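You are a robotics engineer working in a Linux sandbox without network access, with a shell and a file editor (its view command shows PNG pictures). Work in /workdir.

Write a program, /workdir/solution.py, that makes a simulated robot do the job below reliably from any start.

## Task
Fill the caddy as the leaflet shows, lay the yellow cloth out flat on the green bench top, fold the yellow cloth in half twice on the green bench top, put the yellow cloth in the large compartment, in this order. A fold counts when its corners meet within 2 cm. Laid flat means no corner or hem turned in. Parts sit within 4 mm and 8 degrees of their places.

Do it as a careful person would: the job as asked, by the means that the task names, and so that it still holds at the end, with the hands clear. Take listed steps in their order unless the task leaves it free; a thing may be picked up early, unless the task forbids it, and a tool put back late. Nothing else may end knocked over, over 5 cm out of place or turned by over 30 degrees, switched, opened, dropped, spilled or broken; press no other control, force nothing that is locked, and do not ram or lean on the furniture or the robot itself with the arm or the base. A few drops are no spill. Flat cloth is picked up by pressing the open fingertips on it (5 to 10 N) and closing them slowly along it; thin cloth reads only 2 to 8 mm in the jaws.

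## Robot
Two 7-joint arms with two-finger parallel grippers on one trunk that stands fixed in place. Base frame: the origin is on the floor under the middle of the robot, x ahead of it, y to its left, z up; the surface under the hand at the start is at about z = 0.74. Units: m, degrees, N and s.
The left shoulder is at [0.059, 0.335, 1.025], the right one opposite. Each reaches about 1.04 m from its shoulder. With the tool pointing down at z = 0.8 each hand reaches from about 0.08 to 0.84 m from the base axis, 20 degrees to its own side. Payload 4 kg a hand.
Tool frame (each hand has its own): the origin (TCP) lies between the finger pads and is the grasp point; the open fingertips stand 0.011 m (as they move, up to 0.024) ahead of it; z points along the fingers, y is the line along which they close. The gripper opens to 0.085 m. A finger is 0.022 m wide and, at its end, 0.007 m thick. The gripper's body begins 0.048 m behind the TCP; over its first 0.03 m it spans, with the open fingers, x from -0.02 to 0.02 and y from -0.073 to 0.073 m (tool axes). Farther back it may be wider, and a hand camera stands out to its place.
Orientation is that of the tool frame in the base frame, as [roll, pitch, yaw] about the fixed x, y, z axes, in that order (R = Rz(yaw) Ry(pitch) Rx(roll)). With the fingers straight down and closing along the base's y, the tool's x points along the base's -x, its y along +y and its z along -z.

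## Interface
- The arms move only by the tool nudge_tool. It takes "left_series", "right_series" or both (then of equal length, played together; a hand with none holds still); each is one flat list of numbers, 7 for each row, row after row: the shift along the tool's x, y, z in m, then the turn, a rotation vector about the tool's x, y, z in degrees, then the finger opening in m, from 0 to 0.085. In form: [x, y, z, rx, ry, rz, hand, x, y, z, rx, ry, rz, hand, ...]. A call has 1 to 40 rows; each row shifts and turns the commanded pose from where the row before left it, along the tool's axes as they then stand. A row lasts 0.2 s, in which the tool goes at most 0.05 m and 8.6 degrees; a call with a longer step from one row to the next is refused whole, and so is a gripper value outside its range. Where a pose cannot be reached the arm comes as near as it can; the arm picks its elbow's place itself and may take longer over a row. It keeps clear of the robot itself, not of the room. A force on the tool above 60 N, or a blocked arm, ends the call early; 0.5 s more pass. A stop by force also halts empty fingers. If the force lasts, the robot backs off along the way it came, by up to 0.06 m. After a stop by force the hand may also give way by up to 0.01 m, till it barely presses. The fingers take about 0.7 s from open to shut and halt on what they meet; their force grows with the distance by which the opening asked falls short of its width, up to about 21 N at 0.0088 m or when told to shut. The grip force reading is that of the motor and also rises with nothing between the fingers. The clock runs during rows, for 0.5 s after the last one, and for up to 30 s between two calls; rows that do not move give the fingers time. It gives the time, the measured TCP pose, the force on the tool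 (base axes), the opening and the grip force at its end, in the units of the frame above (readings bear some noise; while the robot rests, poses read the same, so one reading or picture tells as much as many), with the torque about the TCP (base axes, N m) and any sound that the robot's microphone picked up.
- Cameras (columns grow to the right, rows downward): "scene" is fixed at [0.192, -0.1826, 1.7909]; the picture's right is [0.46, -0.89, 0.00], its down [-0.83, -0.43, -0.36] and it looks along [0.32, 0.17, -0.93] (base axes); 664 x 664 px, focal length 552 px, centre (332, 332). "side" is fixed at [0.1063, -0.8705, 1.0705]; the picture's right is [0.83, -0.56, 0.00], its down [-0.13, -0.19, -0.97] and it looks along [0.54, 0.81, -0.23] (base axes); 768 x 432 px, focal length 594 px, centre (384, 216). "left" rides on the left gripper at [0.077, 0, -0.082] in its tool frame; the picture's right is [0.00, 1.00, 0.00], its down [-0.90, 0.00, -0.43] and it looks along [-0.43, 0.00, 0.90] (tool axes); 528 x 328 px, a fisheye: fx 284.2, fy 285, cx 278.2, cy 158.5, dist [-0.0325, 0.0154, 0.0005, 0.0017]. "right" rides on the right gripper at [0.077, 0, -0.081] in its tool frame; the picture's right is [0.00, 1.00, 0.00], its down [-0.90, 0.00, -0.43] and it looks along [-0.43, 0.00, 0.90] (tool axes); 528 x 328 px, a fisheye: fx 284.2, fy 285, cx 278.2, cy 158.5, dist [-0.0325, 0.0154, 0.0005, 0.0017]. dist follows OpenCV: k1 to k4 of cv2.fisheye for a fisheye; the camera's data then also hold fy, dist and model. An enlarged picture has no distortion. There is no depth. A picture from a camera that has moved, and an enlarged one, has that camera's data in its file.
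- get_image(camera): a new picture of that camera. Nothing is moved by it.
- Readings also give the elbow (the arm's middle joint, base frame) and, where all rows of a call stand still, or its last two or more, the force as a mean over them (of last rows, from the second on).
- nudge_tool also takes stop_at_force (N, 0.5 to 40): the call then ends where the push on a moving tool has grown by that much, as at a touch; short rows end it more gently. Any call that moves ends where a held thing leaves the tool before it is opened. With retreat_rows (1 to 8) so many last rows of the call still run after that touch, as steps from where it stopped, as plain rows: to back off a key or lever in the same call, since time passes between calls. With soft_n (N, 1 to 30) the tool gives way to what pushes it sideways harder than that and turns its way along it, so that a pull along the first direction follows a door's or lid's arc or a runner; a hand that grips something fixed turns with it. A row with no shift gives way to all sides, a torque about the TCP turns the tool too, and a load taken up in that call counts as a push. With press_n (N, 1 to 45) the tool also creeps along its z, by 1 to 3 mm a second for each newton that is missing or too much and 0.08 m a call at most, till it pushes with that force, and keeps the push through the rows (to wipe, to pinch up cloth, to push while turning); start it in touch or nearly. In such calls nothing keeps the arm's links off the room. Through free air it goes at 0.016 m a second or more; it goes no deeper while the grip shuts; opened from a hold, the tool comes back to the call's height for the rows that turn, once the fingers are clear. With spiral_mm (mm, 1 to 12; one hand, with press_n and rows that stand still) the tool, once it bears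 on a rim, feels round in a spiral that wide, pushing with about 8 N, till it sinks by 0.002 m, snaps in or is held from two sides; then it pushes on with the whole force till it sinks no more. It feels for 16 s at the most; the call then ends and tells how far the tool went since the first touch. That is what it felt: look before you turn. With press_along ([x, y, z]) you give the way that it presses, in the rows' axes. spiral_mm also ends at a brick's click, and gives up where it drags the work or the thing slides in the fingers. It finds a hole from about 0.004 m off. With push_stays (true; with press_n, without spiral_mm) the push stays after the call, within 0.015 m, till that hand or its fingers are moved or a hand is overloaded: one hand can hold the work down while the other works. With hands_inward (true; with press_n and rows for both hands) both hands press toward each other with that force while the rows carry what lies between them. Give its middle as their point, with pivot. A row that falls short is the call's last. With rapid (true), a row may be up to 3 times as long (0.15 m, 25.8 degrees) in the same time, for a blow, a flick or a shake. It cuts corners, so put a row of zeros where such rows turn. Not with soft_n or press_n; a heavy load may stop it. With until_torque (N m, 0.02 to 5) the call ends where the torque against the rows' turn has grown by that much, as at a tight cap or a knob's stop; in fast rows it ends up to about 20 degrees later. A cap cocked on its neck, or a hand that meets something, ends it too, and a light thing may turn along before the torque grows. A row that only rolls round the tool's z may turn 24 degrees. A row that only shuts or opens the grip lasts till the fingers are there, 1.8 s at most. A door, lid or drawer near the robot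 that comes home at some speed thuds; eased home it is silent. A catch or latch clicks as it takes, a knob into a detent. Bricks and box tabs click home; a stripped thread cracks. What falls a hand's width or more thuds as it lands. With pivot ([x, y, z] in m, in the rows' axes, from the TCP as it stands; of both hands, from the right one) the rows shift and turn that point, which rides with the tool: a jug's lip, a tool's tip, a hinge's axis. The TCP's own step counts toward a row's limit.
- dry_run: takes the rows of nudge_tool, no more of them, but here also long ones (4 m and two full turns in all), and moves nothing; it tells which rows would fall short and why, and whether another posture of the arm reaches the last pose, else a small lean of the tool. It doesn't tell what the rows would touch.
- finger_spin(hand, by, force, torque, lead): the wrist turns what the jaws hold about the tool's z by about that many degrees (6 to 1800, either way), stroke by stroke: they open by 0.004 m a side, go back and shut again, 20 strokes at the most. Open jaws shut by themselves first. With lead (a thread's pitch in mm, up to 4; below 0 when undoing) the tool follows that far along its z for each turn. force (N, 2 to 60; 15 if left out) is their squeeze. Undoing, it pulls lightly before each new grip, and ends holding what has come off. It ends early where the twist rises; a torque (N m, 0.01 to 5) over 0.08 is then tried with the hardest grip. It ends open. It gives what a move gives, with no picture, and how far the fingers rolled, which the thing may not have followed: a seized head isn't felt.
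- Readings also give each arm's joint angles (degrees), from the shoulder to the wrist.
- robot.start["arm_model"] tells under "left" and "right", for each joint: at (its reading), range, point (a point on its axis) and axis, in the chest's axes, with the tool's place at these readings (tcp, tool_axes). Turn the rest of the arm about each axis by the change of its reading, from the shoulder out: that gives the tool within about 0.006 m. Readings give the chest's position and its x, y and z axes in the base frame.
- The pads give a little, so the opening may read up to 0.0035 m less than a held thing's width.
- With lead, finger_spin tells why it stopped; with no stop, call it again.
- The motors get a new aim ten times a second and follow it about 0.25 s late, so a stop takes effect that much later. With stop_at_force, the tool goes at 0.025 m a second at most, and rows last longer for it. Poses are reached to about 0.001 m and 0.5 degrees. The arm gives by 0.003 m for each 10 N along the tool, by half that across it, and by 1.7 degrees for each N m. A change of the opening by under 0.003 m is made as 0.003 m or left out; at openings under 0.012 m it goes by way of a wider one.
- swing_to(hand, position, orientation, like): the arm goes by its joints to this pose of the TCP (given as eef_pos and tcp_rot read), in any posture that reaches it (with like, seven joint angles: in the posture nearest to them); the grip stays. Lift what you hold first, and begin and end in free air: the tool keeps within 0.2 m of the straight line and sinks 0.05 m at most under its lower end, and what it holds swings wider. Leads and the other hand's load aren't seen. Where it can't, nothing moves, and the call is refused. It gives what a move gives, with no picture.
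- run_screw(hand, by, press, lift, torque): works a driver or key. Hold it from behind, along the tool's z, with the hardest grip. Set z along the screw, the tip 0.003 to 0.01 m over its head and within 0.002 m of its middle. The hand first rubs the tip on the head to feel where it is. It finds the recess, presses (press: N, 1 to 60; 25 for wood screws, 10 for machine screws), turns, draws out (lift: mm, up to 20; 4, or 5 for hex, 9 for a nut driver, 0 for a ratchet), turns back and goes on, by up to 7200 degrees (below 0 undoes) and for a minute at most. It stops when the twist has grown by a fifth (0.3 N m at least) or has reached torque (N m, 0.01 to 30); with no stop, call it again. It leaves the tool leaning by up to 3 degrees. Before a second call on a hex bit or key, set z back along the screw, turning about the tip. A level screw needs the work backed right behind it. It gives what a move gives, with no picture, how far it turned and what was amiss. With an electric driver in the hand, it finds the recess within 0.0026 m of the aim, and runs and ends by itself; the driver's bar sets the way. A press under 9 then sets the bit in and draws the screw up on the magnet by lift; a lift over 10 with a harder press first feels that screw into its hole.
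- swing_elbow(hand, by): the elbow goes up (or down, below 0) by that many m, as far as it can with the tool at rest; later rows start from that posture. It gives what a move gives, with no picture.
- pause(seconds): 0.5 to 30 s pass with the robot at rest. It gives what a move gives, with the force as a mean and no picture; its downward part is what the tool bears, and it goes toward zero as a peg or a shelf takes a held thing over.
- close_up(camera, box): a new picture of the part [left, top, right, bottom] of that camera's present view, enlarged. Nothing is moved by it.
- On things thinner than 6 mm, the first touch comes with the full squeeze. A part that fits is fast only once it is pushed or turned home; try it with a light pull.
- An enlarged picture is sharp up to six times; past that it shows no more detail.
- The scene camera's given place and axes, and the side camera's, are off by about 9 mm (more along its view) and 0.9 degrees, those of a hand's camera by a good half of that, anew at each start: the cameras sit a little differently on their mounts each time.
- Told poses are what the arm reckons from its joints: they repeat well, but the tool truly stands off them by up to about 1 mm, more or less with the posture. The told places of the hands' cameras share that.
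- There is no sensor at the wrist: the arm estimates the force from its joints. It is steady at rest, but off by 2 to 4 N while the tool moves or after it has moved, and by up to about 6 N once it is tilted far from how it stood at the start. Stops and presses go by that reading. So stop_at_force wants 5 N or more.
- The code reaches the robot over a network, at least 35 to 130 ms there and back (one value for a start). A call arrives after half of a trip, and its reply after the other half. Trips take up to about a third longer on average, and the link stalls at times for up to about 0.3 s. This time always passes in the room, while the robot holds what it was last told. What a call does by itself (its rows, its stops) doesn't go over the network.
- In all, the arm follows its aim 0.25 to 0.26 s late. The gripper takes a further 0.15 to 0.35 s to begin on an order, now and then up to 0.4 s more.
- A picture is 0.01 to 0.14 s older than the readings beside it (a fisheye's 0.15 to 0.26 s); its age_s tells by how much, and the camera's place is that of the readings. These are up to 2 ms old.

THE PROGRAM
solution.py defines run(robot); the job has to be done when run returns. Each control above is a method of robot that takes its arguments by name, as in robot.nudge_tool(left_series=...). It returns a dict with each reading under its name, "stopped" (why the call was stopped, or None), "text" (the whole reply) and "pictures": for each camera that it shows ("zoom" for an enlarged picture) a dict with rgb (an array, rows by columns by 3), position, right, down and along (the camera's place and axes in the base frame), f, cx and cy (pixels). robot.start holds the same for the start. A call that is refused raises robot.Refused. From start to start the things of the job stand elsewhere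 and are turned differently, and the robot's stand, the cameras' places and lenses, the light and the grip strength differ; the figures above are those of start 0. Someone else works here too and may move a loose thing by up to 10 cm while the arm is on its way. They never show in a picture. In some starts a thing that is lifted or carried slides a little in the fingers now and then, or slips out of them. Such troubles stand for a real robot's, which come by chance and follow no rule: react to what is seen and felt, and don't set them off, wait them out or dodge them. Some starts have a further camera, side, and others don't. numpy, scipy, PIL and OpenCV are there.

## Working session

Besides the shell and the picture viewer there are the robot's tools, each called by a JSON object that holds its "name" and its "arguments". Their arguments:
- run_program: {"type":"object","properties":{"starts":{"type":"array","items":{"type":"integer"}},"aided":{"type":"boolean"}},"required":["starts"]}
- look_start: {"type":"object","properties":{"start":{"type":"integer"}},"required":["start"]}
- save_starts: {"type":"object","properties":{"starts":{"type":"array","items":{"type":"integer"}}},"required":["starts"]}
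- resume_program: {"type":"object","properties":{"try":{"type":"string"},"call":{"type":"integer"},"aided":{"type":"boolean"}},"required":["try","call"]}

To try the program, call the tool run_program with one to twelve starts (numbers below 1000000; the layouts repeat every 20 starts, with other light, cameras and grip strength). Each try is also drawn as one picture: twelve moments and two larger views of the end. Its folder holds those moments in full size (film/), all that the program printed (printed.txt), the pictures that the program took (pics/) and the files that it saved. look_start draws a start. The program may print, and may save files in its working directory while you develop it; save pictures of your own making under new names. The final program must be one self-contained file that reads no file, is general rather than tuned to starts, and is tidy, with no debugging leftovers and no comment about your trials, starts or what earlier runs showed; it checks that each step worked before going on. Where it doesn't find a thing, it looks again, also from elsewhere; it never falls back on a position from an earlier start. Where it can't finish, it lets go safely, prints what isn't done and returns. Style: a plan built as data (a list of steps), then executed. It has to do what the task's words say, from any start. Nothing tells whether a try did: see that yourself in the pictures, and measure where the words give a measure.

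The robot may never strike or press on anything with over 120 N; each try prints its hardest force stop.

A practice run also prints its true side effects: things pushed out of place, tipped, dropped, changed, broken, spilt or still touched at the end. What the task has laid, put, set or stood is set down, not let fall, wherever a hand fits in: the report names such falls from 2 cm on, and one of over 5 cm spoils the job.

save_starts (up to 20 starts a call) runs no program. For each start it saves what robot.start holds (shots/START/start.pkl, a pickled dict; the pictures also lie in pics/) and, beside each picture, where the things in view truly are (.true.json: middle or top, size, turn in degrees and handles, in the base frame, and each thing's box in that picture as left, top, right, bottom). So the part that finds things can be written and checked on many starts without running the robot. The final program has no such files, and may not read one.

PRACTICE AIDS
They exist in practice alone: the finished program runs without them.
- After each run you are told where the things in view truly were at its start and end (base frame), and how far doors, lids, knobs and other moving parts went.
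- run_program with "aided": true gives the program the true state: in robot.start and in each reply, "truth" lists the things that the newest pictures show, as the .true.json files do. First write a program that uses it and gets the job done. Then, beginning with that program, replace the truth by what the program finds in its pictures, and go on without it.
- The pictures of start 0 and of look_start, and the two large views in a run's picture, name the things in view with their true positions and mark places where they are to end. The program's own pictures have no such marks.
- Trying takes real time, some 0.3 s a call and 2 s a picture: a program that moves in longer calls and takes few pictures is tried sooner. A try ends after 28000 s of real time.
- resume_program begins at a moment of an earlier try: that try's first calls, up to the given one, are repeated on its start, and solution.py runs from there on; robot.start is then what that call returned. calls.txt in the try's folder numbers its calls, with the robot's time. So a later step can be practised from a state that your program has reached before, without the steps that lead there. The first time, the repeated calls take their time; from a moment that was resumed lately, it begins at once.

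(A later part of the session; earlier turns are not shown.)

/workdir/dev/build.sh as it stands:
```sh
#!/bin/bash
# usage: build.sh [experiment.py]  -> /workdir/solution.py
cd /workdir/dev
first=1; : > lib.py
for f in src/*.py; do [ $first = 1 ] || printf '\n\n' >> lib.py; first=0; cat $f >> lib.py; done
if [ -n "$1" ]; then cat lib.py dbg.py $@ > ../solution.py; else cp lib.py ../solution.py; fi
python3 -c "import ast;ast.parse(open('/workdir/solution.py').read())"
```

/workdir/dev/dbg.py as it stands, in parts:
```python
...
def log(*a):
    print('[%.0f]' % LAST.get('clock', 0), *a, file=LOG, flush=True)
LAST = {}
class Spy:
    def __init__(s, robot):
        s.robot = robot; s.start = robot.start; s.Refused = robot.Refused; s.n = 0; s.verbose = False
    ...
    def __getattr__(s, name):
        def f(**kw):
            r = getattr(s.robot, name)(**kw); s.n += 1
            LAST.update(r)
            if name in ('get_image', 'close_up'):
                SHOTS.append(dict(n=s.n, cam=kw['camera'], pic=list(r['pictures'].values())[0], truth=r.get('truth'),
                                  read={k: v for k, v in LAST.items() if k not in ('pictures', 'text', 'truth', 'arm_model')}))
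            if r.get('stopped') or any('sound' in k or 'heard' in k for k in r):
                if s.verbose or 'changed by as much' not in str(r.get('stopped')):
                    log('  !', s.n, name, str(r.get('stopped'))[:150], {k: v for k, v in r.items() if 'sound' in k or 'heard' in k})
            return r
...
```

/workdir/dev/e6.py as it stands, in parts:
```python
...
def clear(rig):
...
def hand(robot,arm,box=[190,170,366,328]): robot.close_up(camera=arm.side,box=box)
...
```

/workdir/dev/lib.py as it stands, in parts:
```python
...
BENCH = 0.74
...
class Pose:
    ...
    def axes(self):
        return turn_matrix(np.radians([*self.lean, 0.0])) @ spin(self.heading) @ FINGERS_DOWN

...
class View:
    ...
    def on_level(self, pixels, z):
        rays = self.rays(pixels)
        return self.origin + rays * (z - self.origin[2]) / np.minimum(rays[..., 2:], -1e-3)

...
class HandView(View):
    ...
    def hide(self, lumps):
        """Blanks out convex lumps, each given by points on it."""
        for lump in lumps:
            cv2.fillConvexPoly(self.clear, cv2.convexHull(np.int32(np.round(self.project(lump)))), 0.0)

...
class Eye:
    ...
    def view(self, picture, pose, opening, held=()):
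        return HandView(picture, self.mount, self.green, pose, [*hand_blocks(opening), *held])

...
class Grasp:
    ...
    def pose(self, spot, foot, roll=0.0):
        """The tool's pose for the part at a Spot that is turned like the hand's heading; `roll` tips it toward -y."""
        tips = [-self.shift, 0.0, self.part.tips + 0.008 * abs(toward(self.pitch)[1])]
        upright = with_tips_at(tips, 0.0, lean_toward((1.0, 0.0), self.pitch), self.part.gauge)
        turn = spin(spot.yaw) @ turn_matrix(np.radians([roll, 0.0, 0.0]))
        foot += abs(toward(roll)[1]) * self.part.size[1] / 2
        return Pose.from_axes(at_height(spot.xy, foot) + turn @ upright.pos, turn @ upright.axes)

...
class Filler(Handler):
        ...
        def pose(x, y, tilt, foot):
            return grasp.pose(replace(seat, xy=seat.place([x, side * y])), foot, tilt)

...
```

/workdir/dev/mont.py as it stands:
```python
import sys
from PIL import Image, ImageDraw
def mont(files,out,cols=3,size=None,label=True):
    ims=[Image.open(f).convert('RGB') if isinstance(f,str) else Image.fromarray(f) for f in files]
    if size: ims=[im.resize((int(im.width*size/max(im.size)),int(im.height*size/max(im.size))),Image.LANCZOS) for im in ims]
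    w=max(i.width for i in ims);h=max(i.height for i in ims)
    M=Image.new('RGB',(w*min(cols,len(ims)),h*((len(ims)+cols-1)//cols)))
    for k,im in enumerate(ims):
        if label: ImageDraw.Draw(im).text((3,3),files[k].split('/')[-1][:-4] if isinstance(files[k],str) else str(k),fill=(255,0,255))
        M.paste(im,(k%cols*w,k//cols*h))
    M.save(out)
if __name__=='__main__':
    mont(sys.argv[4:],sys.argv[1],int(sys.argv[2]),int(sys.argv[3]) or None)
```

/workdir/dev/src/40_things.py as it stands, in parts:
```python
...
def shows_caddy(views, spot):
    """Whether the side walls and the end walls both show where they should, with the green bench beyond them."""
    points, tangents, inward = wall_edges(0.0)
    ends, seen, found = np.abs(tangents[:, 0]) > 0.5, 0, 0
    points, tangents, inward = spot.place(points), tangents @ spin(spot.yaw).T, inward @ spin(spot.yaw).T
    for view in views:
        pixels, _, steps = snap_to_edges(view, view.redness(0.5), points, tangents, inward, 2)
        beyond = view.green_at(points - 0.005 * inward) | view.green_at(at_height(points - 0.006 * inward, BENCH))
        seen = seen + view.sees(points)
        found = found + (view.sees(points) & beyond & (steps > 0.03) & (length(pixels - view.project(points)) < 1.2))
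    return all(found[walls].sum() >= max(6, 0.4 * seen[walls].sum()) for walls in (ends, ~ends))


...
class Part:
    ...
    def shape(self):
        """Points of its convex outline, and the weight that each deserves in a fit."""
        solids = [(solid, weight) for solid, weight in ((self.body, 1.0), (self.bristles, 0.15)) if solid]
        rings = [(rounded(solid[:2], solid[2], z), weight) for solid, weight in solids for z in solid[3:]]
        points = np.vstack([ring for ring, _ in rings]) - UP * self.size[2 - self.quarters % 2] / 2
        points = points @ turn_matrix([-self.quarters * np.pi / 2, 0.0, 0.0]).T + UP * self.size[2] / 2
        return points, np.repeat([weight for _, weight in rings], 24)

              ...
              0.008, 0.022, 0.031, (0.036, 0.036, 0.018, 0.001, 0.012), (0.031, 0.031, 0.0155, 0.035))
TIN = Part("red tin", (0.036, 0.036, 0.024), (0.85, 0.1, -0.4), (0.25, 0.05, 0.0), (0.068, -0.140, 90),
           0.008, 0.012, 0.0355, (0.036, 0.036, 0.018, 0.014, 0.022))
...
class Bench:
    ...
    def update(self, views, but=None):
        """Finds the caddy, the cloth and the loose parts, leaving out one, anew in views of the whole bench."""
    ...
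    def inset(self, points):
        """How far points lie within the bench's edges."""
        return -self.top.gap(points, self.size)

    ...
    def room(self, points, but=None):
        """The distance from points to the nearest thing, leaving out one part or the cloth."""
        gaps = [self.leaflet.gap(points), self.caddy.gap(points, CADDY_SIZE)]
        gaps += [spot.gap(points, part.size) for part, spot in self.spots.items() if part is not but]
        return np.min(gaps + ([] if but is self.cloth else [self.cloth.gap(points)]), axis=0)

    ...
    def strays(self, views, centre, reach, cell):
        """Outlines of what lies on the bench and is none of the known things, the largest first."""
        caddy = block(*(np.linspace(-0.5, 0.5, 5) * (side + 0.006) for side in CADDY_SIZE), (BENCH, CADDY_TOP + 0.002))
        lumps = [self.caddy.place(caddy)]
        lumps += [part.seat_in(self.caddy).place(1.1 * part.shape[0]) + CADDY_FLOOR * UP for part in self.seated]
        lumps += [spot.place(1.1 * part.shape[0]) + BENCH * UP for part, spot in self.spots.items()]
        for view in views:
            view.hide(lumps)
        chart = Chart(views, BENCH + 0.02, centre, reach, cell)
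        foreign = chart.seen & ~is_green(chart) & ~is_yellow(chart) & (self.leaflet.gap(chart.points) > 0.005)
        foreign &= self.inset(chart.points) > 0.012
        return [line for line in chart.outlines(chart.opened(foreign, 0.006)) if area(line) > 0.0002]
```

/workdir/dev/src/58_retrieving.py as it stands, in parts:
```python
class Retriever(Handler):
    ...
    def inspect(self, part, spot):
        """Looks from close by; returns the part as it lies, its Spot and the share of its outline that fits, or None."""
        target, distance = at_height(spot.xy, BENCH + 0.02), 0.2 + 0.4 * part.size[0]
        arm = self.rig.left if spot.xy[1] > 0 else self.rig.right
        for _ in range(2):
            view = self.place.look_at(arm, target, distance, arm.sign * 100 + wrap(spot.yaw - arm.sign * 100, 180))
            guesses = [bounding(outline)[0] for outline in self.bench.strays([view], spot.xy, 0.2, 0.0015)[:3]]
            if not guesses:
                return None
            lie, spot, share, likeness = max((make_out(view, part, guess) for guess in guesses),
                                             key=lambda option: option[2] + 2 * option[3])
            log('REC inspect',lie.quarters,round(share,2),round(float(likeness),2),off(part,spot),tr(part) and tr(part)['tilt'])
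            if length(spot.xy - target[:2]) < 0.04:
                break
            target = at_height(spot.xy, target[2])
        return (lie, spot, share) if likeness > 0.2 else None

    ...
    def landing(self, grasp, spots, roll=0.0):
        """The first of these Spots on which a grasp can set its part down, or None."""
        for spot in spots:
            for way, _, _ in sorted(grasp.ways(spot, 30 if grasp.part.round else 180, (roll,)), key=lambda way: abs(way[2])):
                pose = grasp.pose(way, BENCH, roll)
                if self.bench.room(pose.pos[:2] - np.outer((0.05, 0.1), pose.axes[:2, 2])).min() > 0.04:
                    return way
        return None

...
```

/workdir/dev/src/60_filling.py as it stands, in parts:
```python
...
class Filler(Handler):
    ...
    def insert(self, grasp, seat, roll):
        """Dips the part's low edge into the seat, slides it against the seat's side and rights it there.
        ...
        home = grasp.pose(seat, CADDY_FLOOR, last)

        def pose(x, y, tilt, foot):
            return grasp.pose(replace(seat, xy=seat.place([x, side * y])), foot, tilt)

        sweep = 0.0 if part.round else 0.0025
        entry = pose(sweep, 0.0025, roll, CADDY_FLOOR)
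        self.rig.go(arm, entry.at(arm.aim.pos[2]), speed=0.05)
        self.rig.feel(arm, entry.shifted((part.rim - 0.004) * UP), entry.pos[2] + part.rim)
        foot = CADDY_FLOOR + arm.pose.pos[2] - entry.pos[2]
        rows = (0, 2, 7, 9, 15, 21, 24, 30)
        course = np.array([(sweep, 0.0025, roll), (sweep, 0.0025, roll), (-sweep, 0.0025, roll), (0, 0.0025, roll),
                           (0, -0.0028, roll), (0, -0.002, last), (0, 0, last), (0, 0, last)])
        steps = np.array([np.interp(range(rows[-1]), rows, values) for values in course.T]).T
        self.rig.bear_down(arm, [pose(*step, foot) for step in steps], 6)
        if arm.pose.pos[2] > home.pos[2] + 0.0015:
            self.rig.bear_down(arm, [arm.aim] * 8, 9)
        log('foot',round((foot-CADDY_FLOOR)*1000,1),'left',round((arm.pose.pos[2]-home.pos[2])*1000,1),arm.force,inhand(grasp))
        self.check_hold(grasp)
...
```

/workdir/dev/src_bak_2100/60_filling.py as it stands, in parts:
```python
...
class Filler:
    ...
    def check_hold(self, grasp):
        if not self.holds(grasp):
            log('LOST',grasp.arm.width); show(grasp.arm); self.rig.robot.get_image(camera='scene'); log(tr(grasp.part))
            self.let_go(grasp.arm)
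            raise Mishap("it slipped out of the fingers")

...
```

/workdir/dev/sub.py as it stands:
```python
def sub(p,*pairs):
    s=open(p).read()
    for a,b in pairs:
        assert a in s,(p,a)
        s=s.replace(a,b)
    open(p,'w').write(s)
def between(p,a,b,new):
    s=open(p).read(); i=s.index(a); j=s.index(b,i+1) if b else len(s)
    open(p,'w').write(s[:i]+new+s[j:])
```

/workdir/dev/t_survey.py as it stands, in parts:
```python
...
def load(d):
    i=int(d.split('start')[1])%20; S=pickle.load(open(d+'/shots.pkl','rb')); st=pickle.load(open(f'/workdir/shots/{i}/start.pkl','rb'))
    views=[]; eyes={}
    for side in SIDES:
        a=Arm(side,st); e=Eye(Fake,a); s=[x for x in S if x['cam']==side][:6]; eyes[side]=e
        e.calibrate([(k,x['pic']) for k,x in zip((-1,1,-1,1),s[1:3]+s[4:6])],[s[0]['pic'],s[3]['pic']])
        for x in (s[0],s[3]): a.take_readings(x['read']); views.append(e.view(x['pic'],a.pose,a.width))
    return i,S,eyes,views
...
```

```bash
cd /workdir/dev; python3 - <<'E'
import pickle
from mont import mont
ims=[]
for d,idx in (('104',[-2]),('105',None),('111',None),('103',None)):
    S=pickle.load(open('/workdir/runs/119_start%s/shots.pkl'%d,'rb'))
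    t={'104':(118,119),'105':(205,207),'111':(182,193),'103':(140,155)}[d]
    ims+=[s['pic']['rgb'] for s in S if t[0]-1<=s['read']['clock']<=t[1] and s['cam']!='scene']
print(len(ims)); mont(ims,'/workdir/my/a.png',4,380)
E
```

```text
8
```

View /workdir/my/a.png

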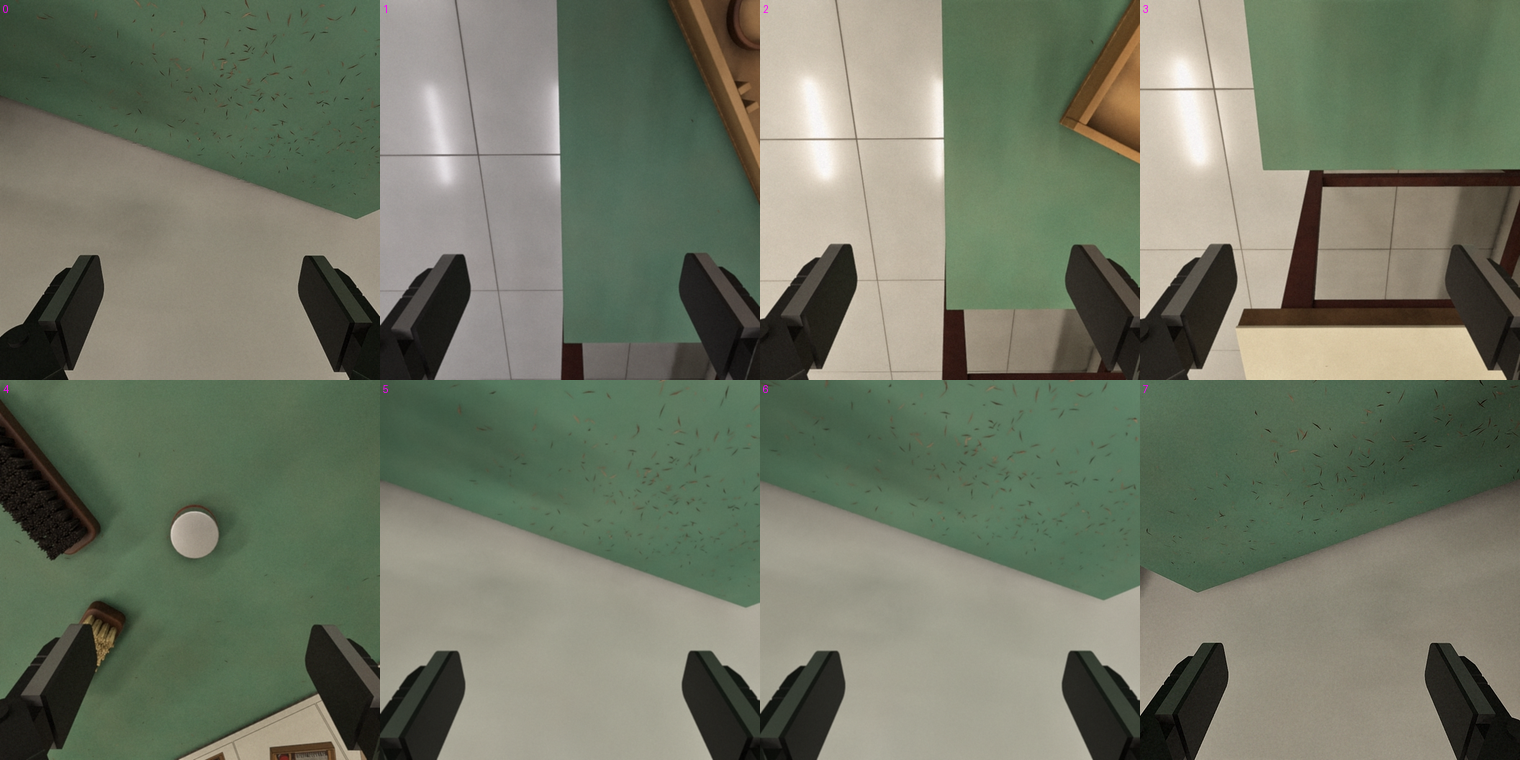

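```bash
cd /workdir/dev; python3 - <<'E'
import pickle,numpy as np
S=pickle.load(open('/workdir/runs/119_start111/shots.pkl','rb'))
s=[s for s in S if 191<=s['read']['clock']<=193 and s['cam']!='scene'][0]
im=s['pic']['rgb'].astype(float); k=im.shape[0]/380
tin=im[int(145*k):int(165*k),int(185*k):int(205*k)].reshape(-1,3).mean(0)+4; g=im[int(100*k):int(200*k),int(260*k):int(300*k)].reshape(-1,3).mean(0)+4
t=np.log(tin/g); print(tin,g,t[0]-t[1],t[2]-t[1],t[1])
E
python3 - <<'E'
import sys; sys.path.insert(0,'/workdir/dev')
from sub import sub
sub('/workdir/dev/src/40_things.py',
('''        for view in views:
            view.hide(lumps)
''','''        for view in views:
            view.hide(lumps)
            pixels = np.dstack(np.meshgrid(*map(np.arange, view.clear.shape[::-1])))
            view.clear *= self.inset(view.on_level(pixels, BENCH)) > 0.012
'''),
("        foreign &= self.inset(chart.points) > 0.012\n",""))
sub('/workdir/dev/src/58_retrieving.py',
("return (lie, spot, share) if likeness > 0.2 else None","return (lie, spot, share) if share + 2 * likeness > 1.3 else None"))
sub('/workdir/dev/src/60_filling.py',
('''entry.pos[2] + part.rim)
''','''entry.pos[2] + part.rim)
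        self.check_hold(grasp)
'''))
E
grep -E "set |picked|foot|SEATED" ../runs/119_start108/log.txt | cut -c1-150; grep -h SEATED ../runs/119*/log.txt | cut -c1-120
```

```text
[160.65079365 151.21693122 137.32275132] [ 89.7352518  114.24224984  86.88083715] 0.30197509321613336 0.1774022683316417 0.28039424407995994
[64] picked dauber left 0 0.0316 0.93 [-0.4  0.1] ([1.4, -0.5], 0)
[78] REC DROPPED {'name': 'round dauber', 'centre': [0.524, -0.123, 0.763], 'size': [0.036, 0.036, 0.036], 'yaw': 180.0, 'tilt': 93, 'foot_top_z': [0.
[113] set dauber 0.1 [2.33 0.86 5.7 ] 0.0304
[144] set dauber 28.2 [ 0.65  0.45 -0.3 ] 0.0364
[202] set dauber -10.6 [-0.99 -0.53  1.06] 0.0356
[255] set dauber -0.8 [-0.32  1.05  5.26] 0.0364
[303] set dauber -2.3 [-2.07  0.95  5.44] 0.0312
[356] set dauber 0.9 [-0.96  2.17  5.4 ] 0.036
[418] picked dauber right 0 0.032 0.93 [ 0.1 -0.1] ([0.1, -0.1], 0)
[437] foot 16.2 left 16.2 [ 4.31 -0.11  8.22] [-1.4, -13.3, 10.1, 49]
[437] {'name': 'round dauber', 'centre': [0.452, -0.327, 0.77], 'size': [0.036, 0.036, 0.036], 'yaw': -105.0, 'tilt': 49, 'foot_top_z': [0.74, 0.8]}
[471] set dauber -11.7 [0.69 0.34 4.52] 0.036
[499] set dauber -2.2 [ 2.66 -0.18  5.84] 0.0364
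[530] picked dauber right 0 0.0316 0.96 [-0.   0.1] ([0.1, -0.4], 0)
[546] foot 0.5 left -0.0 [-0.59  1.42  5.98] [-0.2, -0.9, -0.0, 1]
[554] SEATED dauber rise 0.1 [0.7 1.5] 0 0 caddy ([0.6, -0.3], 0.44)
[554] REC END {'name': 'round dauber', 'centre': [0.462, -0.332, 0.764], 'size': [0.036, 0.036, 0.036], 'yaw': 40.0, 'tilt': 0, 'foot_top_z': [0.746, 
[190] SEATED cream brush rise -0.5 [-0.2 -1. ] 0 0 caddy ([-0.9, -1.1], 0.4)
[297] SEATED black brush rise 0.2 [ 1.8 -0.4] 0 0 caddy ([0.2, -1.5], 0.26)
[200] SEATED dauber rise 0.8 [-0.  -0.2] 0 0 caddy ([-0.7, 0.5], 0.3)
[298] SEATED dauber rise 0.0 [ 0.6 -0.8] 0 0 caddy ([-0.2, -0.4], -0.23)
[265] SEATED red tin rise 0.7 [1.4 1.5] 0 0 caddy ([-1.6, 1.0], 0.38)
[229] SEATED divider rise 0.3 [ 0.6 -0.1] 0 180 caddy ([1.9, -3.5], -0.0)
[166] SEATED divider rise 0.1 [-0.1  0.4] 0 0 caddy ([0.9, -2.4], -0.25)
[554] SEATED dauber rise 0.1 [0.7 1.5] 0 0 caddy ([0.6, -0.3], 0.44)
[210] SEATED black brush rise 0.0 [ 1.7 -0. ] 0 0 caddy ([-0.2, -2.0], 0.24)
[196] SEATED cream brush rise 0.0 [-1.  -0.9] 0 0 caddy ([0.4, 2.1], -0.14)
[316] SEATED red tin rise 0.1 [1.6 0.3] 0 0 caddy ([-0.7, 0.6], 0.37)
```

```bash
cd /workdir/dev; python3 - <<'E'
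from sub import sub
sub('src/40_things.py',("(0.25, 0.05, 0.0)","(0.29, 0.15, 0.1)"))
sub('src/58_retrieving.py',
('''                if self.bench.room(pose.pos[:2] - np.outer((0.05, 0.1), pose.axes[:2, 2])).min() > 0.04:
''','''                hand = pose.pos[:2] - np.outer((0.05, 0.1, 0.25), pose.axes[:2, 2])
                if self.bench.room(hand[:2]).min() > 0.04 and hand[2, 0] > 0.27:
'''))
sub('dbg.py',("            LAST.update(r)\n","            LAST.update(r)\n            if LAST['clock']>CAP: raise RuntimeError('time cap')\n"),("LAST = {}\n","LAST = {}\nCAP = 1500\n"))
E
./build.sh empty.py
```

```text
(no output)
```

{"name": "run_program", "arguments": {"starts": [112,113,114,115,116,117,118,119,120,121,122,123], "aided": true}}

```text
start 112: the program ran to its end; ended at 1504 s after 541 calls; force stops 0; side effects: none; picture: runs/120_start112/film.png
truly, at the start (base frame, m): wooden caddy middle [0.668, -0.271, 0.755], turned 169.0 degrees; divider middle [0.518, 0.286, 0.758], turned -96.0 degrees; cream shoe brush middle [0.58, 0.045, 0.759], turned -135.0 degrees; black shoe brush middle [0.55, 0.532, 0.759], turned -50.0 degrees; round dauber middle [0.638, 0.413, 0.758], turned -78.0 degrees; red wax tin middle [0.641, 0.341, 0.752], turned -168.0 degrees; yellow cloth middle [0.738, 0.338, 0.759], its own corners [[0.718, 0.355, 0.741], [0.727, 0.229, 0.743], [0.854, 0.403, 0.749], [0.737, 0.459, 0.742]], 24% lying open; green bench top top [0.73, 0.05, 0.74], turned -90.0 degrees; large compartment top [0.657, -0.328, 0.746], turned 169.0 degrees
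truly, at the end (base frame, m): wooden caddy middle [0.669, -0.271, 0.755], turned 169.0 degrees; divider middle [0.68, -0.22, 0.764], turned -11.0 degrees; cream shoe brush middle [0.716, -0.19, 0.765], turned 169.0 degrees; black shoe brush middle [0.726, -0.14, 0.765], turned 169.0 degrees; round dauber middle [0.619, -0.169, 0.764], turned -146.0 degrees; red wax tin middle [0.629, -0.122, 0.758], turned 121.0 degrees; yellow cloth middle [0.595, 0.173, 0.743], its own corners [[0.591, 0.014, 0.741], [0.598, 0.013, 0.744], [0.72, 0.277, 0.752], [0.717, 0.276, 0.741]], 51% lying open; green bench top top [0.73, 0.05, 0.74], turned -90.0 degrees; large compartment top [0.657, -0.329, 0.746], turned 169.0 degrees
cloth: the fingers did not get hold of it
fold the cloth in half again: it does not lie as it should
fold the cloth in half again: it does not lie as it should

start 113: the program ran to its end; ended at 743 s after 323 calls; force stops 0; side effects: none; picture: runs/120_start113/film.png
truly, at the start (base frame, m): wooden caddy middle [0.586, -0.264, 0.755], turned -7.0 degrees; divider middle [0.403, 0.233, 0.758], turned -103.0 degrees; cream shoe brush middle [0.646, -0.016, 0.759], turned 159.0 degrees; black shoe brush middle [0.37, -0.148, 0.759], turned 100.0 degrees; round dauber middle [0.492, -0.019, 0.758], turned 41.0 degrees; red wax tin middle [0.551, 0.368, 0.752], turned 169.0 degrees; yellow cloth middle [0.638, 0.238, 0.759], its own corners [[0.618, 0.255, 0.741], [0.627, 0.129, 0.743], [0.754, 0.303, 0.749], [0.637, 0.359, 0.742]], 24% lying open; green bench top top [0.63, -0.05, 0.74], turned -90.0 degrees; large compartment top [0.593, -0.205, 0.746], turned -7.0 degrees; shoe care set leaflet middle [0.845, -0.011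, 0.873], turned -92.0 degrees
truly, at the end (base frame, m): wooden caddy middle [0.587, -0.266, 0.755], turned -7.0 degrees; divider middle [0.581, -0.317, 0.764], turned 173.0 degrees; cream shoe brush middle [0.547, -0.35, 0.765], turned 173.0 degrees; black shoe brush middle [0.54, -0.402, 0.765], turned -7.0 degrees; round dauber middle [0.643, -0.363, 0.764], turned 3.0 degrees; red wax tin middle [0.638, -0.412, 0.758], turned 106.0 degrees; yellow cloth middle [0.583, -0.215, 0.75], its own corners [[0.506, -0.148, 0.747], [0.522, -0.147, 0.755], [0.516, -0.146, 0.751], [0.511, -0.146, 0.75]], 27% lying open; green bench top top [0.63, -0.05, 0.74], turned -90.0 degrees; large compartment top [0.594, -0.207, 0.746], turned -7.0 degrees
cream brush: it slipped out of the fingers
cream brush: it is not where it was
cloth: the fingers did not get hold of it

start 114: the program ran to its end; ended at 1508 s after 539 calls; force stops 0; side effects: polish cloth is still touched; picture: runs/120_start114/film.png
truly, at the start (base frame, m): wooden caddy middle [0.56, -0.269, 0.755], turned -118.0 degrees; divider middle [0.44, 0.359, 0.758], turned -98.0 degrees; cream shoe brush middle [0.553, 0.068, 0.759], turned 125.0 degrees; black shoe brush middle [0.518, 0.298, 0.759], turned -97.0 degrees; round dauber middle [0.484, 0.185, 0.758], turned 17.0 degrees; red wax tin middle [0.378, 0.358, 0.752], turned -162.0 degrees; yellow cloth middle [0.746, 0.346, 0.76], its own corners [[0.718, 0.352, 0.741], [0.755, 0.258, 0.742], [0.758, 0.422, 0.744], [0.704, 0.443, 0.742]], 26% lying open; green bench top top [0.68, 0.0, 0.74], turned -90.0 degrees; large compartment top [0.612, -0.297, 0.746], turned -118.0 degrees
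truly, at the end (base frame, m): wooden caddy middle [0.556, -0.267, 0.755], turned -118.0 degrees; divider middle [0.51, -0.243, 0.764], turned -118.0 degrees; cream shoe brush middle [0.491, -0.2, 0.765], turned 62.0 degrees; black shoe brush middle [0.447, -0.176, 0.765], turned -118.0 degrees; round dauber middle [0.446, -0.285, 0.764], turned -7.0 degrees; red wax tin middle [0.402, -0.262, 0.758], turned 164.0 degrees; yellow cloth middle [0.562, 0.134, 0.748], its own corners [[0.643, 0.235, 0.76], [0.487, 0.138, 0.758], [0.634, -0.021, 0.753], [0.44, 0.127, 0.741]], 44% lying open; green bench top top [0.68, 0.0, 0.74], turned -90.0 degrees; large compartment top [0.608, -0.295, 0.746], turned -118.0 degrees; shoe care set leaflet middle [0.904, 0.065, 0.873], turned -91.0 degrees
put the cloth in the large compartment: it does not lie within the compartment
cloth: the fingers did not get hold of it
cloth: the fingers did not get hold of it
cloth: the fingers did not get hold of it
cloth: the fingers did not get hold of it
cloth: the fingers did not get hold of it
cloth: the fingers did not get hold of it
cloth: the fingers did not get hold of it
cloth: the fingers did not get hold of it
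cloth: the fingers did not get hold of it

start 115: the program ran to its end; ended at 1501 s after 523 calls; force stops 0; side effects: polish cloth is still touched; picture: runs/120_start115/film.png
truly, at the start (base frame, m): wooden caddy middle [0.634, -0.445, 0.755], turned -85.0 degrees; divider middle [0.412, 0.203, 0.758], turned -91.0 degrees; cream shoe brush middle [0.511, -0.099, 0.759], turned -40.0 degrees; black shoe brush middle [0.699, -0.168, 0.759], turned -29.0 degrees; round dauber middle [0.667, 0.251, 0.758], turned 39.0 degrees; red wax tin middle [0.624, 0.06, 0.752], turned -45.0 degrees; yellow cloth middle [0.699, 0.174, 0.761], its own corners [[0.69, 0.192, 0.741], [0.679, 0.078, 0.742], [0.656, 0.202, 0.768], [0.714, 0.285, 0.741]], 21% lying open; green bench top top [0.73, -0.1, 0.74], turned -90.0 degrees; large compartment top [0.693, -0.44, 0.746], turned -85.0 degrees
truly, at the end (base frame, m): wooden caddy middle [0.635, -0.444, 0.755], turned -85.0 degrees; divider middle [0.583, -0.448, 0.764], turned -85.0 degrees; cream shoe brush middle [0.545, -0.423, 0.765], turned -85.0 degrees; black shoe brush middle [0.494, -0.427, 0.765], turned -85.0 degrees; round dauber middle [0.554, -0.52, 0.764], turned -56.0 degrees; red wax tin middle [0.503, -0.524, 0.758], turned -78.0 degrees; yellow cloth middle [0.795, 0.074, 0.896], its own corners [[0.792, 0.211, 0.753], [0.814, -0.039, 0.777], [0.795, -0.046, 1.023], [0.792, 0.206, 1.031]], 7% lying open; green bench top top [0.73, -0.1, 0.74], turned -90.0 degrees; large compartment top [0.694, -0.439, 0.746], turned -85.0 degrees; shoe care set leaflet middle [0.921, -0.068, 0.873], turned -100.0 degrees
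cloth: a move was refused (it found no way there; nothing moved)
fold the cloth in half again: it does not lie as it should
cloth: the right hand did not get to [ 0.448 -0.004  0.825]
fold the cloth in half again: it does not lie as it should

start 116: the program ran to its end; ended at 1501 s after 528 calls; force stops 0; side effects: polish cloth is still touched; picture: runs/120_start116/film.png
truly, at the start (base frame, m): wooden caddy middle [0.564, -0.247, 0.755], turned 14.0 degrees; divider middle [0.38, 0.322, 0.758], turned -102.0 degrees; cream shoe brush middle [0.629, 0.061, 0.759], turned -87.0 degrees; black shoe brush middle [0.383, 0.103, 0.759], turned 30.0 degrees; round dauber middle [0.471, 0.265, 0.758], turned -41.0 degrees; red wax tin middle [0.427, 0.553, 0.752], turned 56.0 degrees; yellow cloth middle [0.638, 0.288, 0.759], its own corners [[0.618, 0.305, 0.741], [0.627, 0.179, 0.743], [0.754, 0.353, 0.749], [0.637, 0.409, 0.742]], 24% lying open; green bench top top [0.63, 0.0, 0.74], turned -90.0 degrees; large compartment top [0.549, -0.19, 0.746], turned 14.0 degrees
truly, at the end (base frame, m): wooden caddy middle [0.562, -0.248, 0.755], turned 14.0 degrees; divider middle [0.575, -0.299, 0.764], turned -166.0 degrees; cream shoe brush middle [0.555, -0.341, 0.765], turned -166.0 degrees; black shoe brush middle [0.568, -0.391, 0.765], turned 15.0 degrees; round dauber middle [0.651, -0.317, 0.764], turned -55.0 degrees; red wax tin middle [0.663, -0.365, 0.758], turned -60.0 degrees; yellow cloth middle [0.486, 0.108, 0.743], its own corners [[0.593, -0.059, 0.746], [0.639, 0.22, 0.741], [0.397, 0.249, 0.752], [0.362, -0.013, 0.741]], 85% lying open; green bench top top [0.63, 0.0, 0.74], turned -90.0 degrees; large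 compartment top [0.547, -0.191, 0.746], turned 14.0 degrees
cream brush: it is not where it was
cloth: the fingers did not get hold of it

start 117: the program ran to its end; ended at 755 s after 305 calls; force stops 0; side effects: none; picture: runs/120_start117/film.png
truly, at the start (base frame, m): wooden caddy middle [0.475, -0.3, 0.755], turned -160.0 degrees; divider middle [0.343, 0.365, 0.758], turned -95.0 degrees; cream shoe brush middle [0.541, 0.014, 0.759], turned -104.0 degrees; black shoe brush middle [0.524, 0.171, 0.759], turned -69.0 degrees; round dauber middle [0.539, 0.319, 0.758], turned -122.0 degrees; red wax tin middle [0.375, 0.007, 0.752], turned -155.0 degrees; yellow cloth middle [0.638, 0.288, 0.759], its own corners [[0.618, 0.305, 0.741], [0.627, 0.179, 0.743], [0.753, 0.353, 0.749], [0.637, 0.41, 0.742]], 24% lying open; green bench top top [0.63, 0.0, 0.74], turned -90.0 degrees; large compartment top [0.495, -0.356, 0.746], turned -160.0 degrees; shoe care set leaflet middle [0.833, 0.082, 0.873], turned -85.0 degrees
truly, at the end (base frame, m): wooden caddy middle [0.474, -0.297, 0.755], turned -160.0 degrees; divider middle [0.456, -0.248, 0.764], turned -161.0 degrees; cream shoe brush middle [0.473, -0.204, 0.765], turned -160.0 degrees; black shoe brush middle [0.455, -0.156, 0.765], turned -160.0 degrees; round dauber middle [0.381, -0.236, 0.764], turned -168.0 degrees; red wax tin middle [0.363, -0.19, 0.758], turned -167.0 degrees; yellow cloth middle [0.506, -0.355, 0.753], its own corners [[0.577, -0.275, 0.75], [0.569, -0.276, 0.753], [0.56, -0.286, 0.753], [0.537, -0.281, 0.767]], 26% lying open; green bench top top [0.63, 0.0, 0.74], turned -90.0 degrees; large compartment top [0.493, -0.353, 0.746],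 turned -160.0 degrees
cloth: the fingers did not get hold of it

start 118: the program ran to its end; ended at 979 s after 381 calls; force stops 0; side effects: none; picture: runs/120_start118/film.png
truly, at the start (base frame, m): wooden caddy middle [0.476, -0.41, 0.755], turned 122.0 degrees; divider middle [0.35, 0.272, 0.758], turned -96.0 degrees; cream shoe brush middle [0.468, 0.098, 0.759], turned -161.0 degrees; black shoe brush middle [0.422, -0.136, 0.759], turned 139.0 degrees; round dauber middle [0.305, -0.034, 0.758], turned 10.0 degrees; red wax tin middle [0.518, 0.229, 0.752], turned -47.0 degrees; yellow cloth middle [0.607, 0.239, 0.765], its own corners [[0.599, 0.255, 0.743], [0.6, 0.15, 0.742], [0.558, 0.288, 0.741], [0.616, 0.347, 0.741]], 18% lying open; green bench top top [0.58, -0.1, 0.74], turned -90.0 degrees; large compartment top [0.426, -0.441, 0.746], turned 122.0 degrees
truly, at the end (base frame, m): wooden caddy middle [0.475, -0.413, 0.755], turned 122.0 degrees; divider middle [0.52, -0.386, 0.764], turned 122.0 degrees; cream shoe brush middle [0.566, -0.392, 0.765], turned 122.0 degrees; black shoe brush middle [0.61, -0.363, 0.765], turned 122.0 degrees; round dauber middle [0.516, -0.308, 0.764], turned -47.0 degrees; red wax tin middle [0.559, -0.28, 0.758], turned -27.0 degrees; yellow cloth middle [0.435, -0.444, 0.751], its own corners [[0.474, -0.348, 0.747], [0.468, -0.349, 0.747], [0.458, -0.354, 0.753], [0.455, -0.356, 0.755]], 27% lying open; green bench top top [0.58, -0.1, 0.74], turned -90.0 degrees; large compartment top [0.425, -0.444, 0.746], turned 122.0 degrees
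black brush: it is not where it was
cloth: the fingers did not get hold of it
cloth: it slipped out of the fingers

start 119: the program ran to its end; ended at 515 s after 216 calls; force stops 0; side effects: none; picture: runs/120_start119/film.png
truly, at the start (base frame, m): wooden caddy middle [0.541, -0.388, 0.755], turned -34.0 degrees; divider middle [0.343, 0.241, 0.758], turned -84.0 degrees; cream shoe brush middle [0.402, 0.288, 0.759], turned 81.0 degrees; black shoe brush middle [0.417, -0.073, 0.759], turned 13.0 degrees; round dauber middle [0.425, 0.091, 0.758], turned 155.0 degrees; red wax tin middle [0.477, 0.164, 0.752], turned 137.0 degrees; yellow cloth middle [0.652, 0.307, 0.761], its own corners [[0.644, 0.317, 0.741], [0.615, 0.208, 0.741], [0.618, 0.338, 0.741], [0.685, 0.41, 0.741]], 18% lying open; green bench top top [0.63, -0.05, 0.74], turned -90.0 degrees; large compartment top [0.574, -0.339, 0.746], turned -34.0 degrees; shoe care set leaflet middle [0.858, 0.011, 0.873], turned -89.0 degrees
truly, at the end (base frame, m): wooden caddy middle [0.54, -0.391, 0.755], turned -34.0 degrees; divider middle [0.511, -0.434, 0.764], turned 146.0 degrees; cream shoe brush middle [0.466, -0.448, 0.765], turned -34.0 degrees; black shoe brush middle [0.437, -0.492, 0.765], turned -34.0 degrees; round dauber middle [0.547, -0.503, 0.764], turned 90.0 degrees; red wax tin middle [0.486, 0.078, 0.752], turned -119.0 degrees; yellow cloth middle [0.652, 0.307, 0.761], its own corners [[0.644, 0.317, 0.741], [0.615, 0.208, 0.741], [0.618, 0.338, 0.741], [0.685, 0.41, 0.741]], 18% lying open; green bench top top [0.63, -0.05, 0.74], turned -90.0 degrees; large compartment top [0.572, -0.342, 0.746], turned -34.0 degrees
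red tin: it slipped out of the fingers
red tin: the fingers did not get hold of it
red tin: the fingers did not get hold of it
red tin: the fingers did not get hold of it
red tin: the fingers did not get hold of it
red tin: the fingers did not get hold of it
red tin: the fingers did not get hold of it
red tin: the fingers did not get hold of it
red tin: the fingers did not get hold of it
red tin: the fingers did not get hold of it
red tin: the fingers did not get hold of it
red tin: the fingers did not get hold of it
red tin: the fingers did not get hold of it
red tin: the fingers did not get hold of it
Stopped: the red tin does not get into its place. Not done: put the red tin in its place; lay the cloth out flat; fold the cloth in half; fold the cloth in half again; put the cloth in the large compartment; take the hands clear

start 120: the program ran to its end; ended at 1200 s after 460 calls; force stops 0; side effects: none; picture: runs/120_start120/film.png
truly, at the start (base frame, m): wooden caddy middle [0.602, -0.34, 0.755], turned 97.0 degrees; divider middle [0.385, 0.171, 0.758], turned -89.0 degrees; cream shoe brush middle [0.63, -0.097, 0.759], turned 122.0 degrees; black shoe brush middle [0.472, 0.23, 0.759], turned -76.0 degrees; round dauber middle [0.569, 0.365, 0.758], turned 64.0 degrees; red wax tin middle [0.533, 0.113, 0.752], turned -120.0 degrees; yellow cloth middle [0.663, 0.229, 0.763], its own corners [[0.652, 0.242, 0.741], [0.665, 0.139, 0.741], [0.658, 0.328, 0.757], [0.635, 0.34, 0.741]], 21% lying open; green bench top top [0.68, -0.1, 0.74], turned -90.0 degrees; large compartment top [0.543, -0.348, 0.746], turned 97.0 degrees; shoe care set leaflet middle [0.909, -0.103, 0.873], turned -89.0 degrees
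truly, at the end (base frame, m): wooden caddy middle [0.595, -0.341, 0.755], turned 97.0 degrees; divider middle [0.647, -0.335, 0.764], turned -83.0 degrees; cream shoe brush middle [0.686, -0.36, 0.765], turned 98.0 degrees; black shoe brush middle [0.737, -0.352, 0.765], turned -83.0 degrees; round dauber middle [0.675, -0.263, 0.764], turned -21.0 degrees; red wax tin middle [0.726, -0.256, 0.758], turned -170.0 degrees; yellow cloth middle [0.536, -0.347, 0.751], its own corners [[0.587, -0.269, 0.761], [0.596, -0.276, 0.762], [0.591, -0.264, 0.755], [0.587, -0.265, 0.754]], 26% lying open; green bench top top [0.68, -0.1, 0.74], turned -90.0 degrees; large compartment top [0.536, -0.349, 0.746], turned 97.0 degrees
fold the cloth in half again: it does not lie as it should

start 121: the program ran to its end; ended at 1501 s after 560 calls; force stops 0; side effects: polish cloth on the floor; picture: runs/120_start121/film.png
truly, at the start (base frame, m): wooden caddy middle [0.545, -0.225, 0.755], turned -17.0 degrees; divider middle [0.344, 0.277, 0.758], turned -97.0 degrees; cream shoe brush middle [0.54, 0.05, 0.759], turned 87.0 degrees; black shoe brush middle [0.375, 0.109, 0.759], turned 164.0 degrees; round dauber middle [0.487, 0.206, 0.758], turned 11.0 degrees; red wax tin middle [0.355, 0.504, 0.752], turned -140.0 degrees; yellow cloth middle [0.608, 0.292, 0.762], its own corners [[0.59, 0.291, 0.741], [0.63, 0.202, 0.742], [0.544, 0.362, 0.753], [0.584, 0.398, 0.742]], 18% lying open; green bench top top [0.63, 0.0, 0.74], turned -90.0 degrees; large compartment top [0.562, -0.168, 0.746], turned -17.0 degrees
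truly, at the end (base frame, m): wooden caddy middle [0.544, -0.226, 0.755], turned -17.0 degrees; divider middle [0.529, -0.276, 0.764], turned 163.0 degrees; cream shoe brush middle [0.49, -0.304, 0.765], turned -17.0 degrees; black shoe brush middle [0.474, -0.351, 0.765], turned 163.0 degrees; round dauber middle [0.583, -0.33, 0.764], turned -8.0 degrees; red wax tin middle [0.569, -0.379, 0.758], turned 110.0 degrees; yellow cloth middle [0.261, 0.408, 0.01], its own corners [[0.183, 0.561, 0.001], [0.089, 0.355, 0.005], [0.308, 0.257, 0.02], [0.381, 0.468, 0.011]], 63% lying open; green bench top top [0.63, 0.0, 0.74], turned -90.0 degrees; large compartment top [0.561, -0.17, 0.746], turned -17.0 degrees
cream brush: it is not where it was
cloth: the fingers did not get hold of it
cloth: the fingers did not get hold of it
cloth: it slipped out of the fingers
cloth: the fingers did not get hold of it
cloth: the fingers did not get hold of it
cloth: it slipped out of the fingers

start 122: the program ran to its end; ended at 1502 s after 536 calls; force stops 0; side effects: none; picture: runs/120_start122/film.png
truly, at the start (base frame, m): wooden caddy middle [0.426, -0.244, 0.755], turned 64.0 degrees; divider middle [0.369, 0.212, 0.758], turned -70.0 degrees; cream shoe brush middle [0.225, 0.081, 0.759], turned -91.0 degrees; black shoe brush middle [0.323, 0.056, 0.759], turned -178.0 degrees; round dauber middle [0.47, 0.406, 0.758], turned -27.0 degrees; red wax tin middle [0.274, 0.501, 0.752], turned 154.0 degrees; yellow cloth middle [0.497, 0.27, 0.757], its own corners [[0.524, 0.268, 0.741], [0.511, 0.145, 0.746], [0.447, 0.297, 0.753], [0.545, 0.389, 0.741]], 22% lying open; green bench top top [0.53, 0.0, 0.74], turned -90.0 degrees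; large compartment top [0.373, -0.219, 0.746], turned 64.0 degrees; shoe care set leaflet middle [0.753, -0.013, 0.873], turned -91.0 degrees
truly, at the end (base frame, m): wooden caddy middle [0.428, -0.246, 0.755], turned 64.0 degrees; divider middle [0.475, -0.268, 0.764], turned -116.0 degrees; cream shoe brush middle [0.495, -0.311, 0.765], turned -115.0 degrees; black shoe brush middle [0.541, -0.335, 0.765], turned 64.0 degrees; round dauber middle [0.539, -0.224, 0.764], turned -24.0 degrees; red wax tin middle [0.585, -0.247, 0.758], turned 68.0 degrees; yellow cloth middle [0.424, 0.179, 0.743], its own corners [[0.544, 0.028, 0.745], [0.557, 0.308, 0.755], [0.302, 0.329, 0.749], [0.297, 0.041, 0.747]], 87% lying open; green bench top top [0.53, 0.0, 0.74], turned -90.0 degrees; large compartment top [0.375, -0.22, 0.746], turned 64.0 degrees
red tin: it is not where it was
fold the cloth in half: the hands did not get through with it
fold the cloth in half: it does not lie as it should
cloth: it slipped out of the fingers
cloth: the fingers did not get hold of it
fold the cloth in half: the fingers did not get hold of it
fold the cloth in half: it does not lie as it should
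fold the cloth in half: the fingers did not get hold of it
fold the cloth in half: it does not lie as it should

start 123: the program ran to its end; ended at 663 s after 273 calls; force stops 0; side effects: none; picture: runs/120_start123/film.png
truly, at the start (base frame, m): wooden caddy middle [0.516, -0.3, 0.755], turned 158.0 degrees; divider middle [0.319, 0.284, 0.758], turned -90.0 degrees; cream shoe brush middle [0.546, 0.038, 0.759], turned 131.0 degrees; black shoe brush middle [0.368, -0.038, 0.759], turned -179.0 degrees; round dauber middle [0.454, 0.315, 0.758], turned 78.0 degrees; red wax tin middle [0.361, 0.136, 0.752], turned -157.0 degrees; yellow cloth middle [0.606, 0.237, 0.759], its own corners [[0.608, 0.243, 0.741], [0.596, 0.123, 0.744], [0.642, 0.346, 0.762], [0.615, 0.354, 0.742]], 22% lying open; green bench top top [0.63, 0.0, 0.74], turned -90.0 degrees; large compartment top [0.494, -0.354, 0.746], turned 158.0 degrees; shoe care set leaflet middle [0.835, -0.065, 0.873], turned -88.0 degrees
truly, at the end (base frame, m): wooden caddy middle [0.516, -0.3, 0.755], turned 158.0 degrees; divider middle [0.536, -0.253, 0.764], turned 158.0 degrees; cream shoe brush middle [0.577, -0.229, 0.765], turned 158.0 degrees; black shoe brush middle [0.597, -0.181, 0.765], turned 158.0 degrees; round dauber middle [0.486, -0.193, 0.764], turned 53.0 degrees; red wax tin middle [0.505, -0.143, 0.758], turned 179.0 degrees; yellow cloth middle [0.48, -0.353, 0.752], its own corners [[0.424, -0.279, 0.754], [0.427, -0.277, 0.753], [0.425, -0.268, 0.752], [0.415, -0.276, 0.747]], 27% lying open; green bench top top [0.63, 0.0, 0.74], turned -90.0 degrees; large compartment top [0.494, -0.355, 0.746], turned 158.0 degrees
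cloth: the fingers did not get hold of it
```

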